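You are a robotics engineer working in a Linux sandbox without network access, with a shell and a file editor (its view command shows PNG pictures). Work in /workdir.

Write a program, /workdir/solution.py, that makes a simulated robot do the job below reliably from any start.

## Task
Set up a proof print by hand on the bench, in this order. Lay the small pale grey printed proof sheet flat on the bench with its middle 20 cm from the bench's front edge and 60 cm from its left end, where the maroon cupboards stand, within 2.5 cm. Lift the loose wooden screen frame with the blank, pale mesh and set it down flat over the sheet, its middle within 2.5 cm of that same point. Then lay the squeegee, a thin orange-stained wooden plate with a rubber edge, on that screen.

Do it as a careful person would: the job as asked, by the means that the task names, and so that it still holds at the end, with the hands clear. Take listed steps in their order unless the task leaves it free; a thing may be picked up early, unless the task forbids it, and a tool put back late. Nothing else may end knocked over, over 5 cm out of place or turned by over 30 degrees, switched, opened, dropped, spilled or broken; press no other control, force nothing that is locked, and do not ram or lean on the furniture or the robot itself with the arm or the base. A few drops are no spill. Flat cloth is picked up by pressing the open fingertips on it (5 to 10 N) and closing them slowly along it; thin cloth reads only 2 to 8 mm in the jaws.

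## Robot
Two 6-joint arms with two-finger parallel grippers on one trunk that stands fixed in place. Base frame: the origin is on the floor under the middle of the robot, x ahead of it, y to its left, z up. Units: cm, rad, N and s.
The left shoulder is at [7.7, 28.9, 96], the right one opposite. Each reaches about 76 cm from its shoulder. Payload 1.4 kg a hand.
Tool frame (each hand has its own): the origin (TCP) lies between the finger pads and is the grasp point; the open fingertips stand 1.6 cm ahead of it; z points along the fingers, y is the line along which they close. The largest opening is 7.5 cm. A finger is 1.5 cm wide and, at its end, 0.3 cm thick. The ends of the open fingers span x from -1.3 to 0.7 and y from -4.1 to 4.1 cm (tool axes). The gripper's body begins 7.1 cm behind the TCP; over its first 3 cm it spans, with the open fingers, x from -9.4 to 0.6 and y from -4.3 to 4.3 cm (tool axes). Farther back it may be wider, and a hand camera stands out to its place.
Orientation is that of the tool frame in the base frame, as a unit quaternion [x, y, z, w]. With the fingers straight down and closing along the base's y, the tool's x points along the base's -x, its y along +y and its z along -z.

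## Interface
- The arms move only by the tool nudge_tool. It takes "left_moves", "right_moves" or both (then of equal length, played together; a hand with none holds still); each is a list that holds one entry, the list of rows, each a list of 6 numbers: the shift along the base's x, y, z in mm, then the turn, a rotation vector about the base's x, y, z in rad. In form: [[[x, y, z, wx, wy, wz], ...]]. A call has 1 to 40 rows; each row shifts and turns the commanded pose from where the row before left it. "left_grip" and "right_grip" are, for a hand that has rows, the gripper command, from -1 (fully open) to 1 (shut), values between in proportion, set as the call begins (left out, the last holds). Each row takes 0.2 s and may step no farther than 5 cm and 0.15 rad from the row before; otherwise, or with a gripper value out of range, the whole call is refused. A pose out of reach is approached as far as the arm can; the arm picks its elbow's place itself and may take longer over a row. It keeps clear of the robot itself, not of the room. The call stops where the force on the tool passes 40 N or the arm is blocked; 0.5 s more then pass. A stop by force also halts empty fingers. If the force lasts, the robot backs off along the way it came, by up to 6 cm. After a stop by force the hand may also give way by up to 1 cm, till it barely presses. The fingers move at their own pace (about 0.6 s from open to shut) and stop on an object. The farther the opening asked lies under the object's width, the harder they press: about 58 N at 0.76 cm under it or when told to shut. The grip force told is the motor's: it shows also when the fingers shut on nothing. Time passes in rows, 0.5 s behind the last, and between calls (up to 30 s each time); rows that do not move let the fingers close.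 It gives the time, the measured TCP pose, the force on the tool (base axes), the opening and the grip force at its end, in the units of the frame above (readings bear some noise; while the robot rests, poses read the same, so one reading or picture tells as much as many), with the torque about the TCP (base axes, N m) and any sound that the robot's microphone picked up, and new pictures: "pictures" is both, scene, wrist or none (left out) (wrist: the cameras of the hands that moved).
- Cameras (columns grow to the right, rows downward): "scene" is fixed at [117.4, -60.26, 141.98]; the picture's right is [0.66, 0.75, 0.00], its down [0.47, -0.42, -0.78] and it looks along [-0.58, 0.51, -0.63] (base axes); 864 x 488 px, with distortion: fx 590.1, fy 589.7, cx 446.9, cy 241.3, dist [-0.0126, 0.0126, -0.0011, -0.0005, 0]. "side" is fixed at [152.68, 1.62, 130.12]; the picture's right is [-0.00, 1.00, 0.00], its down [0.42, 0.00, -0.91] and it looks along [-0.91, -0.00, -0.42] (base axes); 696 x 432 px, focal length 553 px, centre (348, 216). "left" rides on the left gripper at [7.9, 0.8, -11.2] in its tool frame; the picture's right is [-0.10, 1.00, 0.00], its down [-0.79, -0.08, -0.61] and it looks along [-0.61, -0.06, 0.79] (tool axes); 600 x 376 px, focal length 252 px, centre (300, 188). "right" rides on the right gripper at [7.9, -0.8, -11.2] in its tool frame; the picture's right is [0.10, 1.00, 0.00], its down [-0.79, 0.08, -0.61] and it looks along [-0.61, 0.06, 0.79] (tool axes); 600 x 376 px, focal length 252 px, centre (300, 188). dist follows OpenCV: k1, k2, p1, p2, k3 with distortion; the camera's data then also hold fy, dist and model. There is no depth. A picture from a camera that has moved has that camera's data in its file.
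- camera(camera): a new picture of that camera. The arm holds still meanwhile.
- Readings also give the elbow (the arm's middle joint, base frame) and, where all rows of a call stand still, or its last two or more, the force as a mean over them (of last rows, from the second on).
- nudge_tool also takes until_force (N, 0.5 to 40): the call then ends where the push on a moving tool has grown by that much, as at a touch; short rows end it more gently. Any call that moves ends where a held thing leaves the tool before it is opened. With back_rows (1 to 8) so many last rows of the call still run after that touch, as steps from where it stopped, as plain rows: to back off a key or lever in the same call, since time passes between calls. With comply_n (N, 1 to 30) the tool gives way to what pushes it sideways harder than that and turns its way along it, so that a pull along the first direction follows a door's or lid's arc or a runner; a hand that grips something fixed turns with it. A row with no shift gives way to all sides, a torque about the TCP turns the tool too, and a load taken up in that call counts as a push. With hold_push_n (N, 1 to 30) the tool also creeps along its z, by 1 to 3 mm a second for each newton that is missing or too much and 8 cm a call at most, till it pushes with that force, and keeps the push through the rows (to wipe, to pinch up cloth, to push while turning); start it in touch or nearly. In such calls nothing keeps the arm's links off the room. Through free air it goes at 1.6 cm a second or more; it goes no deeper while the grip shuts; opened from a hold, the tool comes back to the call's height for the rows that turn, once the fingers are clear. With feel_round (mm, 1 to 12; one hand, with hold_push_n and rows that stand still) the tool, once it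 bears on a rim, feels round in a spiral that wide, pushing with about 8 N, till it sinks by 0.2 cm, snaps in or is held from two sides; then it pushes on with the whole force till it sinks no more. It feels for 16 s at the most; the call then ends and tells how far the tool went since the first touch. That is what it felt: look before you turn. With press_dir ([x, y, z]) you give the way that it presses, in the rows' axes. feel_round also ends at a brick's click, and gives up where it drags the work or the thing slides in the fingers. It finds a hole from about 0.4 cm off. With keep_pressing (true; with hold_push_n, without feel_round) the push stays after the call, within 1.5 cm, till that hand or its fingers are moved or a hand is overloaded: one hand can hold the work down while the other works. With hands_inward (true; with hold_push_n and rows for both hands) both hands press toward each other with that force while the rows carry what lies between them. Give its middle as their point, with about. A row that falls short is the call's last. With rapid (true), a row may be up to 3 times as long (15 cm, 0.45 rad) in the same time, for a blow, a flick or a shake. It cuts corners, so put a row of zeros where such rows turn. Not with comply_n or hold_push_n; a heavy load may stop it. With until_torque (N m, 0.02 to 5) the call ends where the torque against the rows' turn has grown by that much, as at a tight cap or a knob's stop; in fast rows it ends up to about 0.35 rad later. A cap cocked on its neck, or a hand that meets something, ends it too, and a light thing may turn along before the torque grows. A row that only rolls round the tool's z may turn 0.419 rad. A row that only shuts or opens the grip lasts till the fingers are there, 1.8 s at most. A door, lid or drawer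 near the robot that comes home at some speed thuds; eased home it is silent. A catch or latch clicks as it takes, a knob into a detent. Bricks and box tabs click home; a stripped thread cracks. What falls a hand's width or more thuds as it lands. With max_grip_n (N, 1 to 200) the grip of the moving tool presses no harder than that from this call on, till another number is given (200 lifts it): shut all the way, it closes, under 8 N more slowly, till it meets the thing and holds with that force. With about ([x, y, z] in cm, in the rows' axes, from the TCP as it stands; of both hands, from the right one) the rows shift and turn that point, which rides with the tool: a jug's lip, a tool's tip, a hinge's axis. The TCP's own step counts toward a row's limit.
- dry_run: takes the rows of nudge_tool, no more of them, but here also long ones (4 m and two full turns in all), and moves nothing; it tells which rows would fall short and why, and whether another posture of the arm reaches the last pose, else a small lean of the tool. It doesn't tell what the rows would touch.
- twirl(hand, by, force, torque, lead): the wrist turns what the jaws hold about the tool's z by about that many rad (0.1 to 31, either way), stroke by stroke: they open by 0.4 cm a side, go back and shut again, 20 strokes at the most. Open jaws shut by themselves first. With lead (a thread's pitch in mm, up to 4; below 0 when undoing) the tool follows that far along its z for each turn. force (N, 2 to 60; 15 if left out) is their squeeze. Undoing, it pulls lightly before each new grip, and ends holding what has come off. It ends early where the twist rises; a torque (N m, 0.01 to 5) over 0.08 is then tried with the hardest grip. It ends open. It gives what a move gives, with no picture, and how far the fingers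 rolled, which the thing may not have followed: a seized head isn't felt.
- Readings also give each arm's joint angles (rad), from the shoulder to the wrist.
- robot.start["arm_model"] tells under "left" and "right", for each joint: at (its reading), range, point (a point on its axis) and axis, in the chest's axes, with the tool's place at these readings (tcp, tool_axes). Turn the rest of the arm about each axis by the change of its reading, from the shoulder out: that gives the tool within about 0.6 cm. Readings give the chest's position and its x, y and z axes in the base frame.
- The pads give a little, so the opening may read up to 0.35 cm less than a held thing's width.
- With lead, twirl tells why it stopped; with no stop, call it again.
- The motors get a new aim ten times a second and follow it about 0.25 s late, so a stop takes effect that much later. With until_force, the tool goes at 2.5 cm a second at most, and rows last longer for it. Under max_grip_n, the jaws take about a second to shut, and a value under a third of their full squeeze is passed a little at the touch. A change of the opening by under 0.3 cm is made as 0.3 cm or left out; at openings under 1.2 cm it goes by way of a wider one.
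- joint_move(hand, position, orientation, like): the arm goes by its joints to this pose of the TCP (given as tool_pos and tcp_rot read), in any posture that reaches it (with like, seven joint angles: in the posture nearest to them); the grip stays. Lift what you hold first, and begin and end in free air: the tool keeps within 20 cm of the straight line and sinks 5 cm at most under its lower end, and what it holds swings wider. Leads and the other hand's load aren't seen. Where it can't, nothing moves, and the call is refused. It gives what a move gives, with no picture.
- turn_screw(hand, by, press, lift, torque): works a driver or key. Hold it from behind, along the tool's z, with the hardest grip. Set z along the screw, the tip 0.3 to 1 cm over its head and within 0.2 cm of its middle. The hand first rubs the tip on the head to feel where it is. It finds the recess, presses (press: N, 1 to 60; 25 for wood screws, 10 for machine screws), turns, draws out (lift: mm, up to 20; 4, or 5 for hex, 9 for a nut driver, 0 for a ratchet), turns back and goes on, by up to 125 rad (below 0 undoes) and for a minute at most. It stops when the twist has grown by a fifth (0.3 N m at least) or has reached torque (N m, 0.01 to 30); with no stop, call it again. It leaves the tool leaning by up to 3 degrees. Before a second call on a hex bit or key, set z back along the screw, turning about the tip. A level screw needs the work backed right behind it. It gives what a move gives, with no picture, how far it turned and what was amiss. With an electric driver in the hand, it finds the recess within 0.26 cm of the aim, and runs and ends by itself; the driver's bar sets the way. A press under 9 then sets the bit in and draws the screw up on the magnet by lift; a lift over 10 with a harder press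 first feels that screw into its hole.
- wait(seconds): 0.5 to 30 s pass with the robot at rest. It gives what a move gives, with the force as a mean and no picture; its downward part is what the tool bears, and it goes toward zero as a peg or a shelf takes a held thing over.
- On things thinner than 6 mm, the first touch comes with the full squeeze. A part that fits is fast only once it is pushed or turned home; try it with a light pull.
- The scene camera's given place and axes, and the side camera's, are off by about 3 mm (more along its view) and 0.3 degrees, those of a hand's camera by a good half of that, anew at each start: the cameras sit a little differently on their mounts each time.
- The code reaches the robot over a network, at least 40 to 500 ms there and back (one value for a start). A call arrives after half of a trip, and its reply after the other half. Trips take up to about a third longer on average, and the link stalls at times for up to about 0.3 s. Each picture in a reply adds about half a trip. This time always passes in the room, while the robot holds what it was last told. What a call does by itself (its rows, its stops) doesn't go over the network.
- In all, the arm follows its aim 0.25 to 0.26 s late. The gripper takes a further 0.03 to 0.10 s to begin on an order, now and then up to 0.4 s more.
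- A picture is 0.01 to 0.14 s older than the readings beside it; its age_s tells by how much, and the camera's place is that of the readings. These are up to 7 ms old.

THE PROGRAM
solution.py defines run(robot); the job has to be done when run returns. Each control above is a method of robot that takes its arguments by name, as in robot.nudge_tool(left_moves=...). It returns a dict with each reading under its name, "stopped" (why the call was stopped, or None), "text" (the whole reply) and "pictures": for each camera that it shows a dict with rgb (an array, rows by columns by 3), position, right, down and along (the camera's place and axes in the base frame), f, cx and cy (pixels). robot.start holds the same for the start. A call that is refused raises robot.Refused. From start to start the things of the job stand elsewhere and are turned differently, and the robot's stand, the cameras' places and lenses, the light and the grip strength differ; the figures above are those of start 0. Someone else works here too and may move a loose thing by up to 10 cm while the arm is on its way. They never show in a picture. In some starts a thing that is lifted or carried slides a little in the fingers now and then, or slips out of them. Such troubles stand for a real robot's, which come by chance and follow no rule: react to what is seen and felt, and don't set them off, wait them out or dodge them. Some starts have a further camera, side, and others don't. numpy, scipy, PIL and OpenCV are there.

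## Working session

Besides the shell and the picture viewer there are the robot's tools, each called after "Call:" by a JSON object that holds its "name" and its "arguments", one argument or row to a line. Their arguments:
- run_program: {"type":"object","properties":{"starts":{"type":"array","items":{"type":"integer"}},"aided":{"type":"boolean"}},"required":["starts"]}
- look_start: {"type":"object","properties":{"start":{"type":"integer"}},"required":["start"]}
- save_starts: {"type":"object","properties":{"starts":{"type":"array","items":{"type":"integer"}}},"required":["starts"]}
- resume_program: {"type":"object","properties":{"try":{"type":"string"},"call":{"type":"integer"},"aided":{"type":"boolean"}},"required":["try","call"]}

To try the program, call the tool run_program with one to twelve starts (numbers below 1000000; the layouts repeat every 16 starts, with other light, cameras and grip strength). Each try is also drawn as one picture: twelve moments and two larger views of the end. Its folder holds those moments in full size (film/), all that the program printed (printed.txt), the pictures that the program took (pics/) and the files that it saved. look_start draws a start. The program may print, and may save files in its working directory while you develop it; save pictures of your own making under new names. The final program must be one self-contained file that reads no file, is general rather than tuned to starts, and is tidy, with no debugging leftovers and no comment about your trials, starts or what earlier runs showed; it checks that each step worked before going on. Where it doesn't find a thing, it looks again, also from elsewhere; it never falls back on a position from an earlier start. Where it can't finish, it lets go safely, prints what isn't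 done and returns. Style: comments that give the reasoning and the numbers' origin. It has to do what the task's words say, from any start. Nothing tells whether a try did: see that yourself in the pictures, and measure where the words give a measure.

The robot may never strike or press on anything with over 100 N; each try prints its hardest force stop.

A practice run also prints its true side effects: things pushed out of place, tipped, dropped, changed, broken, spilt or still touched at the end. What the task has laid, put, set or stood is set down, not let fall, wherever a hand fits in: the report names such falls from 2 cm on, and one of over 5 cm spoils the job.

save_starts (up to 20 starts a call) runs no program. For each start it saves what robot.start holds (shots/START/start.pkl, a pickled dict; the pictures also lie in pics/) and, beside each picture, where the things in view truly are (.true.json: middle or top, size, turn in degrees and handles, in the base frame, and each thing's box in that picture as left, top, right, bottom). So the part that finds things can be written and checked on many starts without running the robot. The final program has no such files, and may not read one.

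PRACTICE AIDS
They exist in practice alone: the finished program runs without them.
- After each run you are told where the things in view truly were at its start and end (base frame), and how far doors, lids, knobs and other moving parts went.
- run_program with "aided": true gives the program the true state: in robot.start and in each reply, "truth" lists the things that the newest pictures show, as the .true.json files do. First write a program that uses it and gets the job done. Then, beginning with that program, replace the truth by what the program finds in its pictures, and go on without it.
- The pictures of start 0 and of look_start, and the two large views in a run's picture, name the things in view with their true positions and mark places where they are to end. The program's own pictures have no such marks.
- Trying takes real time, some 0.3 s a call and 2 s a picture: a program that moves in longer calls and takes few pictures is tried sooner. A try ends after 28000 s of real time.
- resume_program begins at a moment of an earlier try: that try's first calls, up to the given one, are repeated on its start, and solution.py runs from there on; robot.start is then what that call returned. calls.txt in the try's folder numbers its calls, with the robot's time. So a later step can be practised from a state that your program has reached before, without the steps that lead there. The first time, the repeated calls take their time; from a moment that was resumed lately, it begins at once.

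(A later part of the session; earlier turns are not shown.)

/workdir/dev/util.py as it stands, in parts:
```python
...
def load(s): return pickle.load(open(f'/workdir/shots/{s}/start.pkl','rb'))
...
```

```bash
cd /workdir; cat dev/p_see.py; cat dev/p_truth.py
```

```text
SHEET = np.array([14.0, 8.8, 0.1])
FRAME = np.array([36.2, 26.0, 3.2])
BAR = 3.2
SQUEEGEE = np.array([8.9, 9.2, 1.7])
BLOCK = np.array([11.0, 12.5, 4.0])


def box(size, middle=(0, 0, 0)):
    return np.array(list(product((-0.5, 0.5), repeat=3))) * size + middle


def placed(pose, points):
    return points @ spin(pose[3:]).T + pose[:3]


class Shape:
    """A thing as convex parts round its middle, and the tone of the picture that sets it off."""

    def __init__(self, parts, tone, spacing):
        self.tone, self.planes, samples = tone, [], []
        for corners in parts:
            hull = ConvexHull(corners)
            self.planes.append(hull.equations)
            for face, others in enumerate(hull.neighbors):
                for other in others[others > face]:
                    normals = hull.equations[[face, other], :3]
                    a, b = corners[np.intersect1d(hull.simplices[face], hull.simplices[other])]
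                    count = int(np.linalg.norm(b - a) / spacing)
                    if normals[0] @ normals[1] < 0.9999:
                        samples += [(a + (b - a) * (i + 0.5) / count, (b - a) / np.linalg.norm(b - a), *normals)
                                    for i in range(count)]
        self.samples = np.array(samples)

    def edges(self, eye):
        point, along, first, second = self.samples.transpose(1, 0, 2)
        ray = point - eye
        rim = (ray * first).sum(1) * (ray * second).sum(1) < 0
        out = np.cross(ray, along)
        out *= (np.sign((out * (first + second)).sum(1)) / np.linalg.norm(out, axis=1))[:, None]
        keep = rim & ~self.blocks(eye, point + 0.3 * out, 2.0)
        return point[keep], along[keep], out[keep]

    def blocks(self, eye, points, farthest):
        hit = np.zeros(len(points), bool)
        for planes in self.planes:
            rate = (points - eye) @ planes[:, :3].T + 1e-9
            when = -(planes[:, :3] @ eye + planes[:, 3]) / rate
            enter, leave = np.where(rate < 0, when, 0).max(1), np.where(rate > 0, when, farthest).min(1)
            hit |= (enter < leave) & (enter < farthest)
        return hit


class BenchEdge:
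    """An edge of the bench top, from its front left corner on."""

    def __init__(self, along, out, length, tone):
        self.tone, self.along, self.out = tone, np.array(along, float), np.array(out, float)
        self.points = np.outer(np.arange(2, length, 1.5), along)

    def edges(self, eye):
        count = len(self.points) if eye[0] < 0 and eye[1] < 0 or self.tone == "unred" and eye[1] < 0 else 0
        return self.points[:count], np.tile(self.along, (count, 1)), np.tile(self.out, (count, 1))


def squeegee_corners():
    section = [(-4.45, 4.25, 0.6), (-4.1, 4.6, 0.6), (-4.1, 4.35, 0.85), (0.2, 4.6, 0.6), (0.2, 4.35, 0.85),
               (2.7, 4.6, 0.45), (4.45, 4.5, 0.25)]
    return np.array([(x, y * side, z * face) for x, y, z in section for side in (-1, 1) for face in (-1, 1)])


def frame_bars():
    long_bars = [box((FRAME[0], BAR, FRAME[2]), (0, side * (FRAME[1] - BAR) / 2, 0)) for side in (-1, 1)]
    short_bars = [box((BAR, FRAME[1], FRAME[2]), (side * (FRAME[0] - BAR) / 2, 0, 0)) for side in (-1, 1)]
    return long_bars + short_bars


SHAPES = {
    "sheet": [Shape([box(SHEET)], "pale", 0.6)],
    "frame": [Shape(frame_bars(), "tan", 1.2)],
    "squeegee": [Shape([squeegee_corners()], "orange", 0.5)],
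    "block": [Shape([box(BLOCK)], "brown", 0.8)],
    "bench": [BenchEdge((0, -1, 0), (-1, 0, 0), 120, "light"), BenchEdge((1, 0, 0), (0, 1, 0), 50, "unred")],
}


class View:
    """One picture, with a correction (shift, turn about a pivot) of its camera's given pose."""

    def __init__(self, picture, arms, own=None):
        self.picture, self.own = picture, own
        self.axes = np.array([picture[key] for key in ("right", "down", "along")], float)
        self.place = np.array(picture["position"], float)
        self.pivot = np.array(own.read("tool_pos")) if own else self.place
        self.fix = np.zeros(6)
        self.free = self.clear_of(arms)
        colour = cv2.GaussianBlur(np.asarray(picture["rgb"], np.float32), (0, 0), 0.8) + 10
        red, green, blue = np.log(colour / self.bench_colour(colour)).astype(np.float32).transpose(2, 0, 1)
        self.light, self.warm, self.cool = green, red - green, blue - green
        self.tones = {
            "pale": blue / 0.7,
            "tan": np.minimum(red - blue, 0.45) / 0.3,
            "orange": np.clip(red + green - 2 * blue, 0.3, 1.5) / 0.7,
            "brown": np.minimum(red - green, 0.25) / 0.2 - 0.5 * np.minimum(green, 0),
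            "unred": -np.minimum(red - green, 0.6) / 0.5,
            "light": np.exp(green) / 0.5,
        }

    def eye(self):
        return self.pivot + spin(self.fix[3:]) @ (self.place - self.pivot) + self.fix[:3]

    def pixels(self, points, fix=None):
        fix = self.fix if fix is None else fix
        seen = ((points - self.pivot - fix[:3]) @ spin(fix[3:]) + self.pivot - self.place) @ self.axes.T
        depth = np.maximum(seen[..., 2], 1e-3)
        x, y = np.clip(seen[..., 0] / depth, -3, 3), np.clip(seen[..., 1] / depth, -3, 3)
        picture = self.picture
        if picture.get("dist") is not None:
            k1, k2, p1, p2, k3 = picture["dist"]
            square = np.minimum(x * x + y * y, 2.5)
            radial = 1 + square * (k1 + square * (k2 + square * k3))
            x, y = (x * radial + 2 * p1 * x * y + p2 * (square + 2 * x * x),
                    y * radial + 2 * p2 * x * y + p1 * (square + 2 * y * y))
        return np.stack([picture["f"] * x + picture["cx"] - 0.5,
                         picture.get("fy", picture["f"]) * y + picture["cy"] - 0.5], axis=-1)

    @staticmethod
    def sample(image, pixels):
        pixels = pixels.astype(np.float32)
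        return cv2.remap(image, pixels[..., 0], pixels[..., 1], cv2.INTER_LINEAR)

    def clear_of(self, arms):
        free = np.ones(self.picture["rgb"].shape[:2], np.float32)
        for arm in arms:
            for part in arm.parts(hand_only=arm is self.own):
                part = part[(part - self.place) @ self.axes[2] > 1]
                if len(part) > 2:
                    cv2.fillConvexPoly(free, cv2.convexHull(self.pixels(part).astype(np.int32)), 0)
        return cv2.erode(free, np.ones((5, 5)), borderType=cv2.BORDER_CONSTANT, borderValue=0)

    def bench_colour(self, colour):
        pixels = self.pixels(bench_grid(1.0))
        colours = self.sample(colour, pixels)[self.sample(self.free, pixels) > 0.99]
        if len(colours) < 50:
            colours = colour.reshape(-1, 3)
        tint = np.log(colours[:, 0] / colours[:, 2])
        greyer = colours[tint <= np.quantile(tint, 0.4)]
        return np.median(greyer, axis=0)


def bench_grid(pitch, height=BENCH_Z, xs=(45, 85), ys=(-45, 70)):
    x, y = np.meshgrid(np.arange(*xs, pitch), np.arange(*ys, pitch), indexing="ij")
    return np.stack([x, y, np.full_like(x, height)], axis=-1)


def match_edges(view, name, shape, poses, reach):
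    """Look across a thing's outline, up to reach pixels, for the step of its tone."""
    pose, eye = poses[name], view.eye()
    turn = spin(pose[3:])
    local, along, out = shape.edges((eye - pose[:3]) @ turn)
    points = placed(pose, local)
    keep = np.ones(len(points), bool)
    for other, at in poses.items():
        if other not in (name, "bench", "sheet"):
            back = spin(at[3:])
            keep &= ~SHAPES[other][0].blocks((eye - at[:3]) @ back, (points + 0.2 * out @ turn.T - at[:3]) @ back, 0.98)
    pixels = view.pixels(points)
    if keep.any():
        keep &= view.sample(view.free, pixels[None])[0] > 0.99
    if not keep.any():
        return None
    local, points, pixels = local[keep], points[keep], pixels[keep]
    tangent = view.pixels(points + 0.1 * along[keep] @ turn.T) - pixels
    tangent /= np.linalg.norm(tangent, axis=1)[:, None] + 1e-9
    normal = tangent[:, ::-1] * (1, -1)
    normal *= np.sign(((view.pixels(points + 0.1 * out[keep] @ turn.T) - pixels) * normal).sum(1))[:, None]
    offsets = np.arange(-reach - 3, reach + 4)
    line = pixels[:, None] + offsets[:, None] * normal[:, None]
    profile = sum(view.sample(view.tones[shape.tone], line + side * tangent[:, None]) for side in (-1.5, 0, 1.5)) / 3
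    free = view.sample(view.free, line)
    drop = (profile[:, :-4] + profile[:, 1:-3] - profile[:, 3:-1] - profile[:, 4:]) / 2
    peak = (drop[:, 1:-1] >= drop[:, :-2]) & (drop[:, 1:-1] >= drop[:, 2:]) & (np.minimum(free[:, 1:-5], free[:, 5:-1]) > 0.99)
    best = (peak * drop[:, 1:-1] / (1 + (offsets[3:-3] / (reach + 1)) ** 2)).argmax(1)
    rows = np.arange(len(best))
    before, top, after = (drop[rows, best + k] for k in range(3))
    found = peak[rows, best] & (top > 0.2)
    offset = best - reach + np.clip(0.5 * (before - after) / np.minimum(before - 2 * top + after, -1e-6), -0.5, 0.5)
    return local[found], (pixels + offset[:, None] * normal)[found], normal[found], offset[found], len(points)


def fit(views, poses, loose, reaches=(36, 24, 14, 8, 4, 3)):
    """Adjust the poses of things, and the corrections of views, till the outlines lie on the pictures' edges.

    loose maps each view or thing that may change to the spread of its six numbers.
    Returns for each (view, thing) the count of outline points met and the count in sight.
    """
    values = {key: (poses[key] if isinstance(key, str) else key.fix) for key in loose}
    keys = list(loose)
    prior = np.concatenate([values[key] if isinstance(key, str) else np.zeros(6) for key in keys])
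    weight = 1 / np.concatenate([loose[key] for key in keys]) ** 2
    for reach in reaches:
        matches = []
        for view, name in product(views, poses):
            if view in loose or name in loose:
                span = reach if view.own else max(3, reach // 3)
                for shape in SHAPES[name]:
                    match = match_edges(view, name, shape, poses, span)
                    if match:
                        matches.append((view, name, span, *match))
        for _ in range(4):
            normal_matrix = np.diag(weight)
            gradient = weight * (np.concatenate([values[key] for key in keys]) - prior)
            for view, name, span, local, pixels, normals, _, _ in matches:
                def misses():
                    return ((view.pixels(placed(poses[name], local)) - pixels) * normals).sum(1)
                miss = misses()
                jacobian = np.zeros((len(miss), len(prior)))
                for key in {view, name} & set(keys):
                    for i in range(6):
                        values[key][i] += 1e-4
                        jacobian[:, 6 * keys.index(key) + i] = (misses() - miss) / 1e-4
                        values[key][i] -= 1e-4
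                scale = max(1.0, span / 4)
                trust = 1 / (1 + (miss / scale) ** 2) / (1.5 * scale) ** 2
                normal_matrix += jacobian.T @ (trust[:, None] * jacobian)
                gradient += jacobian.T @ (trust * miss)
            for key, step in zip(keys, np.linalg.solve(normal_matrix, -gradient).reshape(-1, 6)):
                values[key] += step
    support = {(view, name): np.zeros(2) for view, name in product(views, poses)}
    for view, name, *_, offsets, count in matches:
        support[view, name] += (np.abs(offsets) < 2).sum(), count
    return support


FIXED_CAMERA = np.array([0.4, 0.4, 0.4, 0.006, 0.006, 0.006])
HAND_CAMERA = np.array([0.4, 0.4, 0.4, 0.06, 0.06, 0.06])
LYING = np.array([3, 3, 1e-3, 1e-4, 1e-4, 0.2])
HELD = np.array([2, 2, 1.5, 0.1, 0.1, 0.1])
import pickle
_log=open('log.txt','w')
def LOG(arm,shift,turn,r):
    p,R=arm.pose
    print(f"{r['t']:6.1f} {arm.side[0]} d={np.round(shift,1)} a={np.degrees(np.linalg.norm(turn)):.1f} -> p={p.round(2)} z={R[:,2].round(2)} aim-p={(arm.aim[0]-p).round(1)} F={arm.read('wrist_force')} w={arm.width} q3={arm.read('joint angles')[3]} {r['stopped'] or ''}",file=_log,flush=True)
NAMES={'proof sheet':'sheet','blank spare screen':'frame','stained squeegee':'squeegee','wooden offcut':'block'}
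class Eyes:
    def __init__(s,link,arms):
        s.link,s.arms=link,arms; s.pose={}; s.n=0
    def take(s,cam,tag):
        r=s.link.robot.camera(camera=cam)
        s.n+=1
        pickle.dump(dict(cam=cam,tag=tag,pic=r['pictures'][cam],truth=r['truth'],readings={k:v for k,v in s.link.readings.items() if k not in('pictures','truth')}),open(f'look_{s.n:03d}_{cam}_{tag}.pkl','wb'))
        for t in r['truth']:
            if t['name']=='front bench strip': s.pose['bench']=np.array([t['top'][0]-12.5,t['top'][1]+64,75,0,0,0])
            if t['name'] in NAMES:
                n=NAMES[t['name']]
                if n=='sheet':
                    c=np.array(t['own_corners']); d=c[3]-c[0]; yaw=np.arctan2(d[1],d[0])
                else: yaw=np.radians(t['yaw']+(0 if n=='frame' else 90))
                s.pose[n]=np.r_[t['centre'],0,0,yaw]
                if n in tag: print('   ',tag,cam,n,t['centre'],round(np.degrees(yaw)),t.get('tilt'),t.get('foot_top_z'),file=_log,flush=True)
    def survey(s):
        s.take('scene','survey');s.take('left','survey');s.take('right','survey')
    def look(s,name,arm=None,held=False):
        tag=name+('held' if held else '')
        s.take('scene',tag)
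        if arm: s.take(arm.side,tag)
        return s.pose[name].copy()
```

```bash
cd /workdir; cat dev/p_job.py; cat dev/off.py dev/t1.py dev/util.py dev/mont.py
```

```text
SHEET = np.array([14.0, 8.8, 0.0])
FRAME = np.array([36.2, 26.0, 3.2])
BAR = 3.2
SQUEEGEE = np.array([8.9, 9.2, 1.7])
BLOCK = np.array([11.0, 12.5, 4.0])


def outline(pose, size):
    corners = np.array([[1, 1], [-1, 1], [-1, -1], [1, -1]]) * size[:2] / 2
    return corners @ spin(UP * pose[5])[:2, :2].T + pose[:2]


def gap(first, second):
    """Least distance between two convex outlines along any edge's normal; negative where they overlap."""
    best = -np.inf
    for shape in (first, second):
        for edge in np.roll(shape, 1, axis=0) - shape:
            normal = np.array([edge[1], -edge[0]]) / np.linalg.norm(edge)
            a, b = first @ normal, second @ normal
            best = max(best, a.min() - b.max(), b.min() - a.max())
    return best


class Job:
    def __init__(self, robot):
        self.link = Link(robot)
        self.left, self.right = self.arms = Arm(self.link, "left"), Arm(self.link, "right")
        self.eyes = Eyes(self.link, self.arms)

    def on_bench(self, from_front, from_left):
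        bench = self.eyes.pose["bench"]
        return bench[:3] + spin(UP * bench[5]) @ [from_front, -from_left, 0]

    def survey(self):
        self.right.move(np.array([33.0, -18.0, 101.0]), hand_axes(0, 12), tries=1, step=4)
        self.left.move(np.array([33.0, 46.0, 101.0]), hand_axes(0, 15), tries=1, step=4)
        self.eyes.survey()
        self.right.park()
        self.goal = self.on_bench(20, 60)

    def least_pitch(self, arm, places, yaw, pitches=range(10, 41, 5)):
        for pitch in pitches:
            if all(arm.reaches(place, hand_axes(yaw, pitch)) for place in places):
                return pitch
        raise Stuck("out of reach")

    def approach(self, arm, name, plan, width):
        pose = self.eyes.pose[name].copy()
        for _ in range(4):
            place, axes = plan(pose)
            arm.move(place, axes, within=0.6, width=width)
            before, pose = pose, self.eyes.look(name, arm)
            if np.linalg.norm(pose[:2] - before[:2]) < 1.5:
                return pose
            print(name,'moved',before[:3],pose[:3],pose[5])
        raise Retry("keeps moving")

    def slide_sheet(self):
        arm = self.left
        def contact(pose):
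            along = heading(wrap(pose[5], np.pi))
            tip = np.r_[pose[:2], BENCH_Z] - 3 * along
            shift = np.r_[self.goal[:2] - pose[:2], 0]
            pitch = self.least_pitch(arm, [tip + 1.6 * UP, tip + shift + 1.6 * UP], 0)
            axes = hand_axes(0, pitch)
            return tip - axes @ [0.7, 0, 1.6], axes, shift
        arm.rise(BENCH_Z + 10)
        pose = self.approach(arm, "sheet", lambda p: (contact(p)[0] + 9 * UP, contact(p)[1]), 3.0)
        place, axes, shift = contact(pose)
        arm.move(place + 1.0 * UP, axes)
        arm.aim = arm.pose
        arm.nudge(-3.0 * UP, step=0.5, rest=2)
        self.eyes.look('sheet')
        arm.nudge(shift, step=0.6, rest=2)
        self.eyes.look('sheet',arm)
        arm.nudge(6 * UP, step=1)
        arm.rise(BENCH_Z + 10)

    def lay_sheet(self):
        for attempt in range(5):
            sheet = self.eyes.look("sheet")
            miss = np.linalg.norm(sheet[:2] - self.goal[:2])
            print('sheet miss', (sheet[:2] - self.goal[:2]).round(1))
            if miss < 0.8:
                return
            frame = self.eyes.look("frame")
            there = np.r_[self.goal, sheet[3:]]
            if gap(outline(there, SHEET), outline(frame, FRAME)) < 1.5:
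                self.carry_frame(*self.plan_rest(frame))
            self.slide_sheet()

    def frame_grip(self, pose, grip):
        back, side, pitch = grip
        yaw = wrap(pose[5], np.pi)
        place = np.r_[pose[:2], BENCH_Z + 2.6] + spin(UP * yaw) @ [-back, side * (FRAME[1] - BAR) / 2, 0]
        return place, hand_axes(yaw, pitch)

    def find_grip(self, arm, source, target):
        side = 1 if arm is self.left else -1
        for back in (0, 2, 4):
            for pitch in (10, 20, 30, 35):
                poses = [self.frame_grip(pose, (back, side, pitch)) for pose in (source, target)]
                if all(arm.reaches(place + rise * UP, axes, 0.9) for place, axes in poses for rise in (0, 6)):
                    return back, side, pitch
        return None

    def plan_rest(self, frame):
        yaw = self.eyes.pose["bench"][5]
        final = np.r_[self.goal, 0, 0, yaw]
        for from_front in (20, 17, 14, 11, 9):
            rest = np.r_[self.on_bench(from_front, 60 + 22), 0, 0, yaw]
            if self.find_grip(self.left, rest, final):
                for arm in self.arms:
                    grip = self.find_grip(arm, frame, rest)
                    if grip:
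                        return arm, grip, rest
        raise Stuck("the frame is out of reach")

    def carry_frame(self, arm, grip, target):
        print('carry', arm.side, grip, target[:2])
        for other in self.arms:
            if other is not arm:
                other.park()
        def hover(pose):
            place, axes = self.frame_grip(pose, grip)
            return place + 9 * UP - 3 * heading(wrap(pose[5], np.pi)), axes
        arm.rise(BENCH_Z + 12)
        pose = self.approach(arm, "frame", hover, 7.5)
        place, axes = self.frame_grip(pose, grip)
        arm.move(place + 3.5 * UP, axes, within=0.6)
        arm.move(place, axes, step=1)
        arm.aim = arm.pose
        arm.nudge(rest=4, width=0, max_grip_n=200)
        if not BAR - 0.6 < arm.width < BAR + 0.5:
            raise Stuck("missed the bar")
        arm.move(place + 4 * UP, axes, within=0.8, tries=4, step=1)
        self.eyes.look('frame', arm, held=True)
        place, axes = self.frame_grip(target, grip)
        arm.move(place + 4 * UP, axes, within=0.8, step=1.5)
        arm.move(place + 2 * UP, axes, within=0.4, step=1)
        self.eyes.look('frame', arm, held=True)
        arm.steer(place - 0.7 * UP, axes, step=0.4, rest=2)
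        self.eyes.look('frame', held=True)
        arm.nudge(rest=3, width=7.0)
        arm.move(place + 5 * UP, axes, within=1, step=1)
        arm.move(place + 10 * UP - 3 * heading(0), axes, tries=1)

    def set_frame(self):
        final = np.r_[self.goal, 0, 0, self.eyes.pose["bench"][5]]
        for attempt in range(5):
            frame = self.eyes.look("frame")
            print('frame miss', (frame[:2] - self.goal[:2]).round(1))
            if np.linalg.norm(frame[:2] - self.goal[:2]) < 1.2:
                return
            grip = self.find_grip(self.left, frame, final)
            if grip:
                self.carry_frame(self.left, grip, final)
            else:
                self.carry_frame(*self.plan_rest(frame))

    def lay_squeegee(self):
        arm = self.left
        self.right.park()
        def hook(pose):
            yaw = wrap(pose[5], np.pi / 2)
            tip = np.r_[pose[:2], BENCH_Z + 4.25] + heading(yaw) * (SQUEEGEE[0] / 2 + 1.3)
            axes = hand_axes(yaw, self.least_pitch(arm, [tip + 1.6 * UP], yaw))
            return tip - axes @ [0.7, 0, 1.6], axes
        arm.rise(BENCH_Z + 14)
        self.eyes.look('squeegee')
        pose = self.approach(arm, "squeegee", lambda p: (hook(p)[0] + 8 * UP - 7 * heading(0), hook(p)[1]), 4.0)
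        place, axes = hook(pose)
        yaw = wrap(pose[5], np.pi / 2)
        ahead = heading(yaw)
        arm.move(place + 3 * UP, axes)
        arm.move(place, axes, step=0.7)
        self.eyes.look('squeegee', arm)
        arm.move(place - 2.2 * ahead, axes, step=0.3)
        arm.move(place - 1.9 * ahead + 4 * UP, axes, tries=1, step=1)
        arm.move(place + 7 * UP - 8 * ahead, axes, tries=1)
        pose = self.eyes.look('squeegee', arm)
        edge = np.r_[pose[:2], BENCH_Z + 4.85] - ahead * SQUEEGEE[0] / 2
        for pitch in range(72, 49, -2):
            axes = hand_axes(yaw, pitch, -90)
            place = edge + 0.6 * ahead
            ready = place - 4 * axes[:, 2]
            if arm.reaches(place, axes) and arm.reaches(ready, axes):
                break
        print('pitch', pitch, 'overhang', self.eyes.pose['block'][0] - 5.5 - edge[0])
        arm.move(ready + 7 * UP, hand_axes(yaw, pitch - 15, -60), tries=1)
        arm.move(ready, axes, width=4.5)
        self.eyes.look('squeegee', arm)
        arm.move(place, axes, step=0.5)
        self.eyes.look('squeegee', arm)
        arm.nudge(rest=6, width=0, max_grip_n=10)
        arm.nudge(4 * UP, step=0.3)
        arm.nudge(rest=2, width=0, max_grip_n=200)
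        height = BENCH_Z + 5.5 + 8.5 * np.cos(np.radians(pitch))
        arm.move(np.r_[place[:2], height], axes, tries=2, step=1)
        self.eyes.look('squeegee', arm, held=True)
        frame = self.eyes.pose['frame']
        yaw = wrap(frame[5], np.pi)
        ahead = heading(yaw)
        axes = hand_axes(yaw, 64, -90)
        place = np.r_[frame[:2], BENCH_Z + 3.7] + spin(UP * yaw) @ [0, -1.0, 0]
        arm.move(np.r_[place[:2], height], axes, tries=2, step=1.5)
        arm.move(place + 2 * UP, axes, step=1)
        self.eyes.look('squeegee', arm, held=True)
        arm.move(place, axes, step=0.4, tries=2)
        arm.nudge(rest=2, width=2.8)
        arm.nudge(rest=2, width=4.2)
        self.eyes.look('squeegee', held=True)
        arm.move(place - 3.2 * ahead, axes, step=0.3, tries=2)
        arm.move(place - 4.2 * ahead + 3 * UP, axes, step=1, tries=1)
        arm.move(place - 8 * ahead + 12 * UP, hand_axes(yaw, 30, -30), tries=1)
        self.eyes.look('squeegee', arm)
        arm.park()
        self.eyes.look('squeegee')


def run(robot):
    np.set_printoptions(suppress=True, linewidth=200)
    job = Job(robot)
    try:
        job.survey()
        job.lay_sheet()
        job.set_frame()
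        job.lay_squeegee()
    except (Retry, Stuck) as e:
        print('FAILED', e)
        job.eyes.look('sheet frame squeegee'.split()[1], job.left)
import sys,os,pickle,glob,time;sys.path.insert(0,'/workdir/dev')
from util import load,save,truth
exec(open('/workdir/dev/p_arm.py').read()); exec(open('/workdir/dev/p_see.py').read())
np.set_printoptions(suppress=True,precision=2,linewidth=200)
NAMES={'proof sheet':'sheet','blank spare screen':'frame','stained squeegee':'squeegee','wooden offcut':'block'}
def tposes(tr):
    P={}
    for t in tr:
        if t['name']=='front bench strip': P['bench']=np.array([t['top'][0]-12.5,t['top'][1]+64,75,0,0,0.])
        if t['name'] in NAMES:
            n=NAMES[t['name']]
            if n=='sheet':
                c=np.array(t['own_corners']); d=c[3]-c[0]; yaw=np.arctan2(d[1],d[0])
            else: yaw=np.radians(t['yaw']+(0 if n=='frame' else 90))
            P[n]=np.r_[t['centre'],0,0,yaw]
    return P
class FakeRobot: pass
_r=FakeRobot();_r.start=load(0);LINK=Link(_r);ARMS={s:Arm(LINK,s) for s in('left','right')}
def mkview(f):
    d=pickle.load(open(f,'rb'));LINK.readings=d['readings']
    return View(d['pic'],list(ARMS.values()),ARMS.get(d['cam'])),tposes(d['truth']),d
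def overlay(v,poses,k=1):
    im=v.picture['rgb'].copy();im[v.free<.5]=im[v.free<.5]*0.6+np.array([0,0,80]);im=cv2.resize(im,None,fx=k,fy=k,interpolation=cv2.INTER_CUBIC)
    for n in poses:
        for sh in SHAPES[n]:
            m=match_edges(v,n,sh,poses,4)
            l,_,_=sh.edges((v.eye()-poses[n][:3])@spin(poses[n][3:]))
            if len(l):
                for p in v.pixels(placed(poses[n],l)): cv2.circle(im,tuple(((p+.5)*k).astype(int).tolist()),1,(0,255,255),-1)
            if m:
                for p in m[1]: cv2.circle(im,tuple(((p+.5)*k).astype(int).tolist()),1,(255,0,255),-1)
    return im
from off import *
ims={}
for run in sys.argv[1:]:
  for f in sorted(glob.glob(f'/workdir/runs/{run}/look*.pkl')):
    if 'held' in f or ('scene' in f and 'survey' not in f): continue
    v,P,d=mkview(f);t=time.time()
    if 'frame' in P and 'sheet' in P and np.linalg.norm(P['frame'][:2]-P['sheet'][:2])<10: del P['sheet']
    if 'survey' not in f: P.pop('bench',None)
    s=fit([v],P,{v:np.r_[1,1,1,.1,.1,.1]})
    print(run[4:],f.split('look_')[1][:-4].ljust(20),v.fix[:3],np.degrees(v.fix[3:]).round(1),{k[1][:2]:f'{int(x[0])}/{int(x[1])}' for k,x in s.items()},round(time.time()-t,1))
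    cv2.imwrite(f'/tmp/{run[4:]}_{f.split("look_")[1][:3]}.png',overlay(v,P,2)[...,::-1])
import pickle,json,glob,numpy as np,cv2
def load(s): return pickle.load(open(f'/workdir/shots/{s}/start.pkl','rb'))
def truth(s):
    seen={}
    for f in glob.glob(f'/workdir/shots/{s}/pics/*.true.json'):
        for t in json.load(open(f))['things']: seen[t['name']]=t
    return seen
def project(p,P):
    P=np.asarray(P,float)-np.asarray(p['position'])
    z=P@np.asarray(p['along']); x=P@np.asarray(p['right'])/z; y=P@np.asarray(p['down'])/z
    if p.get('dist') is not None:
        k1,k2,p1,p2,k3=p['dist']; r=x*x+y*y; g=1+k1*r+k2*r*r+k3*r**3
        x,y=x*g+2*p1*x*y+p2*(r+2*x*x), y*g+p1*(r+2*y*y)+2*p2*x*y
    u=p['f']*x+p['cx']; v=p.get('fy',p['f'])*y+p['cy']
    return np.stack([np.where(z>0,u,-1e4),np.where(z>0,v,-1e4)],-1)
def top(p,z,x0,x1,y0,y1,res):
    X,Y=np.meshgrid(np.arange(x1,x0,-res),np.arange(y1,y0,-res),indexing='ij')
    uv=project(p,np.stack([X,Y,np.full_like(X,z)],-1)).astype(np.float32)
    return cv2.remap(p['rgb'],uv[...,0],uv[...,1],cv2.INTER_CUBIC)
def save(n,im): cv2.imwrite(f'/workdir/pics/{n}.png',np.ascontiguousarray(im[...,::-1]))
def loadpic(path):
    p=json.load(open(path[:-4]+'.json')); p={k:(np.array(v) if isinstance(v,list) else v) for k,v in p.items()}
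    p['rgb']=cv2.imread(path)[...,::-1].copy(); return p
import sys,cv2,numpy as np
# mont.py out cols width files...
out,cols,w=sys.argv[1],int(sys.argv[2]),int(sys.argv[3]);ims=[]
for f in sys.argv[4:]:
    im=cv2.imread(f);h=int(w*0.627);s=min(w/im.shape[1],h/im.shape[0]);im=cv2.resize(im,None,fx=s,fy=s,interpolation=cv2.INTER_AREA if s<1 else cv2.INTER_CUBIC)
    c=np.zeros((h,w,3),np.uint8);c[:im.shape[0],:im.shape[1]]=im[:h,:w];cv2.putText(c,f.split('/')[-1][:-4],(4,16),0,0.55,(0,255,255),1);ims.append(c)
while len(ims)%cols:ims.append(ims[0]*0)
cv2.imwrite(f'/workdir/pics/{out}.png',np.vstack([np.hstack(ims[i:i+cols]) for i in range(0,len(ims),cols)]))
```

```bash
cd /workdir/dev; python3 t1.py 008_start0 008_start2 008_start12; ls /tmp/start*.png | tr '\n' ' '
```

```text
start0 001_scene_survey     [-0.23 -0.16 -0.47] [-0.  -0.6  0. ] {'sh': '74/74', 'be': '32/32', 'fr': '200/200', 'sq': '70/70', 'bl': '51/55'} 0.1
start0 002_left_survey      [0.06 0.73 0.58] [ 1.9 -1.9 -2.3] {'sh': '62/63', 'be': '65/65', 'fr': '96/99', 'sq': '31/39', 'bl': '41/41'} 0.1
start0 003_right_survey     [ 0.32 -0.44  0.09] [-0.4  2.7 -1.8] {'sh': '74/74', 'be': '40/58', 'fr': '124/125', 'sq': '61/62', 'bl': '51/57'} 0.1
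start0 007_left_sheet       [-0.44  0.1   0.58] [ 0.9 -2.3 -2. ] {'sh': '52/53', 'fr': '74/78', 'sq': '66/70', 'bl': '65/66'} 0.0
start0 010_left_sheet       [-0.26  0.22  0.46] [ 0.5 -3.2 -2. ] {'sh': '52/53', 'fr': '29/47', 'sq': '0/0', 'bl': '7/9'} 0.0
start0 014_right_frame      [-0.77  0.55 -0.59] [ 0.7  1.6 -1.6] {'sh': '0/0', 'fr': '93/104', 'sq': '0/0'} 0.0
start0 022_left_frame       [-0.57 -0.37  0.2 ] [ 1.  -2.3 -2.2] {'sh': '74/74', 'fr': '103/113', 'sq': '0/0', 'bl': '6/11'} 0.0
start0 031_left_squeegee    [-0.71  0.49  0.53] [ 0.2 -4.1 -1.3] {'fr': '54/100', 'sq': '50/52', 'bl': '38/41'} 0.0
start0 033_left_squeegee    [-0.44  0.65  0.56] [ 0.8 -3.7 -0.4] {'fr': '44/65', 'sq': '34/46', 'bl': '14/23'} 0.0
start0 035_left_squeegee    [-0.72  0.46  0.51] [ 0.3 -4.  -1.2] {'fr': '59/101', 'sq': '47/48', 'bl': '42/42'} 0.0
start0 037_left_squeegee    [-0.71 -0.23  1.25] [ 2.7  0.5 -0.6] {'fr': '0/0', 'sq': '66/70', 'bl': '40/47'} 0.0
start0 039_left_squeegee    [-0.57 -0.1   0.76] [ 2.1 -0.7  0.1] {'fr': '0/0', 'sq': '52/68', 'bl': '24/30'} 0.0
start0 046_left_squeegee    [-0.29 -0.49 -0.01] [ 1.3 -2.7 -1.2] {'fr': '91/108', 'sq': '48/71', 'bl': '59/60'} 0.0
start2 001_scene_survey     [-0.59 -0.36  0.09] [ 0.2 -0.  -0. ] {'sh': '74/74', 'be': '18/18', 'fr': '201/201', 'sq': '70/70', 'bl': '55/66'} 0.1
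start2 002_left_survey      [-0.21  0.45  0.57] [ 1.8 -2.7  1. ] {'sh': '67/68', 'be': '72/74', 'fr': '117/136', 'sq': '57/71', 'bl': '66/66'} 0.1
start2 003_right_survey     [0.29 0.23 0.03] [1.  0.4 0.8] {'sh': '67/67', 'be': '42/48', 'fr': '146/152', 'sq': '29/30', 'bl': '36/38'} 0.1
start2 007_left_frame       [-0.84 -0.47  0.29] [-1.3 -3.9  0.2] {'sh': '0/0', 'fr': '94/106', 'sq': '0/0', 'bl': '3/3'} 0.0
start2 014_left_sheet       [-0.17 -0.2   0.45] [-0.  -3.   0.8] {'sh': '61/62', 'fr': '78/99', 'sq': '67/70', 'bl': '50/61'} 0.0
start2 017_left_sheet       [-0.09  0.01  0.27] [-0.6 -3.1  0.8] {'sh': '44/44', 'fr': '36/54', 'sq': '0/0', 'bl': '10/10'} 0.0
start2 021_left_sheet       [ 0.16 -0.21 -0.  ] [-0.6 -2.9  0.9] {'sh': '57/58', 'fr': '58/83', 'sq': '5/12', 'bl': '20/24'} 0.0
start2 024_left_sheet       [-0.1  -0.05  0.22] [-0.8 -3.   0.9] {'sh': '44/45', 'fr': '37/53', 'sq': '0/0', 'bl': '8/8'} 0.0
start2 028_left_frame       [-0.86 -0.67  0.29] [-1.  -3.4  0.7] {'sh': '53/54', 'fr': '94/105', 'sq': '0/0', 'bl': '0/0'} 0.0
start2 037_left_squeegee    [-0.53  0.14  0.81] [ 1.  -3.   0.9] {'fr': '85/101', 'sq': '52/55', 'bl': '43/43'} 0.0
start2 039_left_squeegee    [-0.65  0.33  0.75] [ 1.1 -3.2  1. ] {'fr': '57/67', 'sq': '42/44', 'bl': '19/24'} 0.0
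start2 041_left_squeegee    [-0.54  0.11  0.84] [ 1.  -3.   0.9] {'fr': '83/102', 'sq': '49/50', 'bl': '42/42'} 0.0
start2 043_left_squeegee    [-1.08 -0.08  1.9 ] [ 0.9 -0.1  0. ] {'fr': '0/0', 'sq': '61/64', 'bl': '42/50'} 0.0
start2 045_left_squeegee    [-1.15  0.13  1.77] [0.9 0.1 0.3] {'fr': '0/0', 'sq': '58/61', 'bl': '29/46'} 0.0
start2 052_left_squeegee    [-0.39 -0.74  0.57] [-0.7 -3.6  1.2] {'fr': '81/109', 'sq': '59/70', 'bl': '66/66'} 0.0
start12 001_scene_survey     [0.15 0.57 0.85] [-0.2  0.8 -0.1] {'sh': '61/61', 'be': '0/0', 'fr': '17/18', 'sq': '70/70', 'bl': '55/58'} 0.1
start12 002_left_survey      [ 0.23 -0.72 -0.45] [ 0.8  3.3 -0.8] {'sh': '68/70', 'be': '75/76', 'fr': '85/99', 'sq': '62/71', 'bl': '66/66'} 0.1
start12 003_right_survey     [ 0.25 -0.63 -0.67] [-0.1  3.4 -3.8] {'sh': '28/28', 'be': '39/39', 'fr': '148/157', 'sq': '0/0', 'bl': '0/4'} 0.0
start12 007_left_sheet       [ 0.12 -0.01 -0.44] [ 2.3  2.5 -1. ] {'sh': '56/56', 'fr': '48/58', 'sq': '64/67', 'bl': '42/55'} 0.0
start12 010_left_sheet       [ 0.16  0.31 -0.35] [ 3.   2.1 -1. ] {'sh': '37/39', 'fr': '19/21', 'sq': '0/0', 'bl': '11/11'} 0.0
start12 014_left_sheet       [ 0.12 -0.04 -0.63] [ 2.9  2.2 -1.2] {'sh': '59/59', 'fr': '44/53', 'sq': '10/19', 'bl': '26/26'} 0.0
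start12 017_left_sheet       [ 0.19  0.3  -0.37] [ 2.8  2.2 -1. ] {'sh': '37/39', 'fr': '19/20', 'sq': '0/0', 'bl': '8/9'} 0.0
start12 021_left_sheet       [ 0.16 -0.07 -0.69] [ 2.9  2.3 -1.3] {'sh': '58/59', 'fr': '44/51', 'sq': '4/17', 'bl': '25/25'} 0.0
start12 024_left_sheet       [ 0.14  0.27 -0.37] [ 2.9  2.1 -0.8] {'sh': '38/41', 'fr': '20/21', 'sq': '0/0', 'bl': '8/9'} 0.0
start12 028_right_frame      [-0.7   0.1  -0.71] [ 0.9  2.3 -4.1] {'sh': '0/0', 'fr': '90/100', 'sq': '0/0', 'bl': '0/0'} 0.0
start12 036_left_frame       [ 0.33  0.26 -0.72] [ 4.   1.9 -0. ] {'sh': '46/46', 'fr': '79/97', 'sq': '0/0', 'bl': '0/0'} 0.0
start12 045_left_squeegee    [ 0.05 -0.66 -0.58] [ 1.4  3.2 -0.8] {'fr': '64/89', 'sq': '67/71', 'bl': '58/58'} 0.0
start12 047_left_squeegee    [-0.02 -0.54 -0.51] [ 1.9  2.6 -0.5] {'fr': '42/56', 'sq': '29/37', 'bl': '22/30'} 0.0
start12 049_left_squeegee    [ 0.01 -0.71 -0.62] [ 1.7  3.  -0.6] {'fr': '69/87', 'sq': '59/68', 'bl': '37/38'} 0.0
start12 051_left_squeegee    [ 1.35 -0.27 -0.91] [-1.5  5.2  0.9] {'fr': '0/0', 'sq': '57/58', 'bl': '30/45'} 0.0
start12 053_left_squeegee    [ 1.3  -0.24 -1.17] [-1.6  2.3  2. ] {'fr': '0/0', 'sq': '39/50', 'bl': '26/28'} 0.0
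start12 060_left_squeegee    [ 0.32  0.06 -0.98] [3.3 2.  0.3] {'fr': '81/112', 'sq': '53/71', 'bl': '63/66'} 0.0
/tmp/start0_001.png /tmp/start0_002.png /tmp/start0_003.png /tmp/start0_007.png /tmp/start0_010.png /tmp/start0_014.png /tmp/start0_022.png /tmp/start0_031.png /tmp/start0_033.png /tmp/start0_035.png /tmp/start0_037.png /tmp/start0_039.png /tmp/start0_046.png /tmp/start12_001.png /tmp/start12_002.png /tmp/start12_003.png /tmp/start12_007.png /tmp/start12_010.png /tmp/start12_014.png /tmp/start12_017.png /tmp/start12_021.png /tmp/start12_024.png /tmp/start12_028.png /tmp/start12_036.png /tmp/start12_045.png /tmp/start12_047.png /tmp/start12_049.png /tmp/start12_051.png /tmp/start12_053.png /tmp/start12_060.png /tmp/start2_001.png /tmp/start2_002.png /tmp/start2_003.png /tmp/start2_007.png /tmp/start2_014.png /tmp/start2_017.png /tmp/start2_021.png /tmp/start2_024.png /tmp/start2_028.png /tmp/start2_037.png /tmp/start2_039.png /tmp/start2_041.png /tmp/start2_043.png /tmp/start2_045.png /tmp/start2_052.png 
```

```bash
cd /workdir/dev; python3 mont.py m1 2 900 /tmp/start0_002.png /tmp/start0_022.png /tmp/start0_031.png /tmp/start0_037.png /tmp/start0_039.png /tmp/start0_046.png
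```

```text
(no output)
```

View /workdir/pics/m1.png

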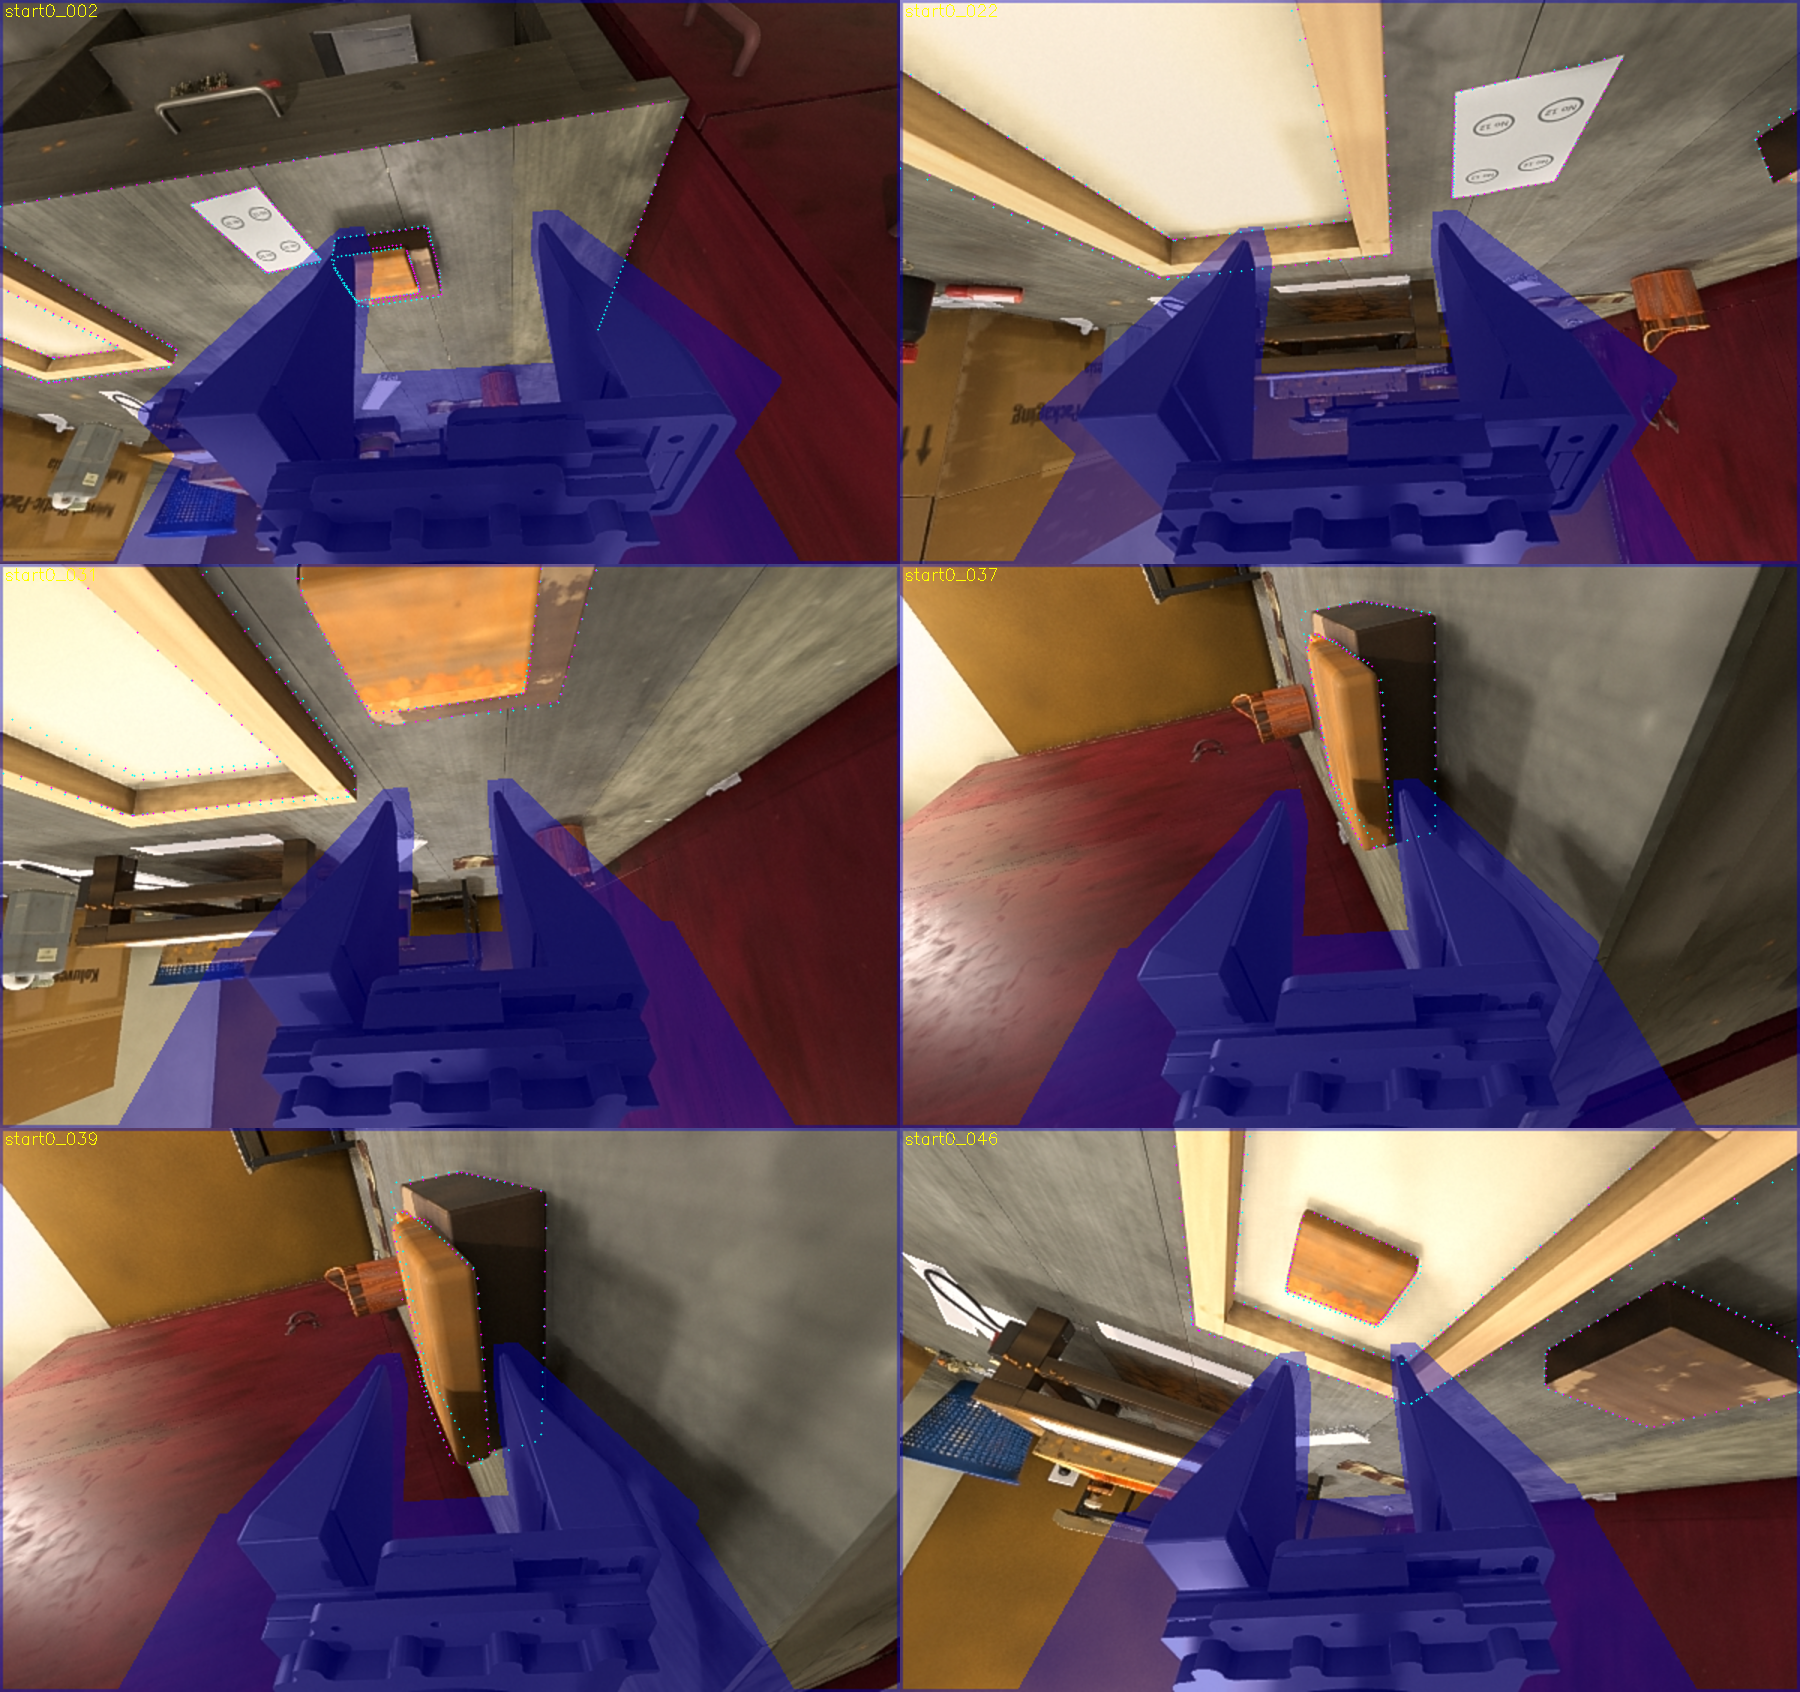

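```bash
cd /workdir/dev; python3 - <<'E'
import cv2,numpy as np
a=cv2.imread('/tmp/start0_031.png')[0:400,0:900]
b=cv2.imread('/tmp/start2_043.png')[0:450,400:850]
c=cv2.imread('/tmp/start12_051.png')[0:450,400:850]
d=cv2.imread('/tmp/start12_060.png')[0:400,200:1100]
im=np.vstack([a,np.hstack([b,c]),d]);cv2.imwrite('/workdir/pics/m1.png',cv2.resize(im,None,fx=1.3,fy=1.3))
E
python3 - <<'E'
import pickle,glob
d=pickle.load(open(glob.glob('/workdir/runs/008_start0/look_001*')[0],'rb'))
for t in d['truth']:
    if t['name'] in('blank spare screen','stained squeegee','wooden offcut','proof sheet'): print(t)
print([t['name'] for t in d['truth']])
E
```

```text
{'name': 'proof sheet', 'centre': [55.0, 21.0, 75.1], 'corners': [[62.5, 17.5, 75.0], [61.4, 26.2, 75.0], [47.5, 24.5, 75.0], [48.6, 15.8, 75.0]], 'top_z': 75.1, 'own_corners': [[47.5, 24.5, 75.0], [48.6, 15.8, 75.0], [62.5, 17.5, 75.0], [61.4, 26.2, 75.0]], 'lies_open': 1.0}
{'name': 'blank spare screen', 'centre': [63.5, -23.7, 76.6], 'size': [36.2, 26.0, 3.2], 'yaw': 0.0, 'tilt': 0, 'foot_top_z': [75.0, 78.2]}
{'name': 'stained squeegee', 'centre': [60.9, 35.0, 79.8], 'size': [9.2, 8.9, 1.7], 'yaw': -90.0, 'tilt': 0, 'foot_top_z': [79.0, 80.7]}
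{'name': 'wooden offcut', 'centre': [63.0, 36.0, 77.0], 'size': [12.5, 11.0, 4.0], 'yaw': -90.0, 'tilt': 0, 'foot_top_z': [75.0, 79.0]}
['proof sheet', 'front bench strip', 'blank spare screen', 'stained squeegee', 'wooden offcut']
```

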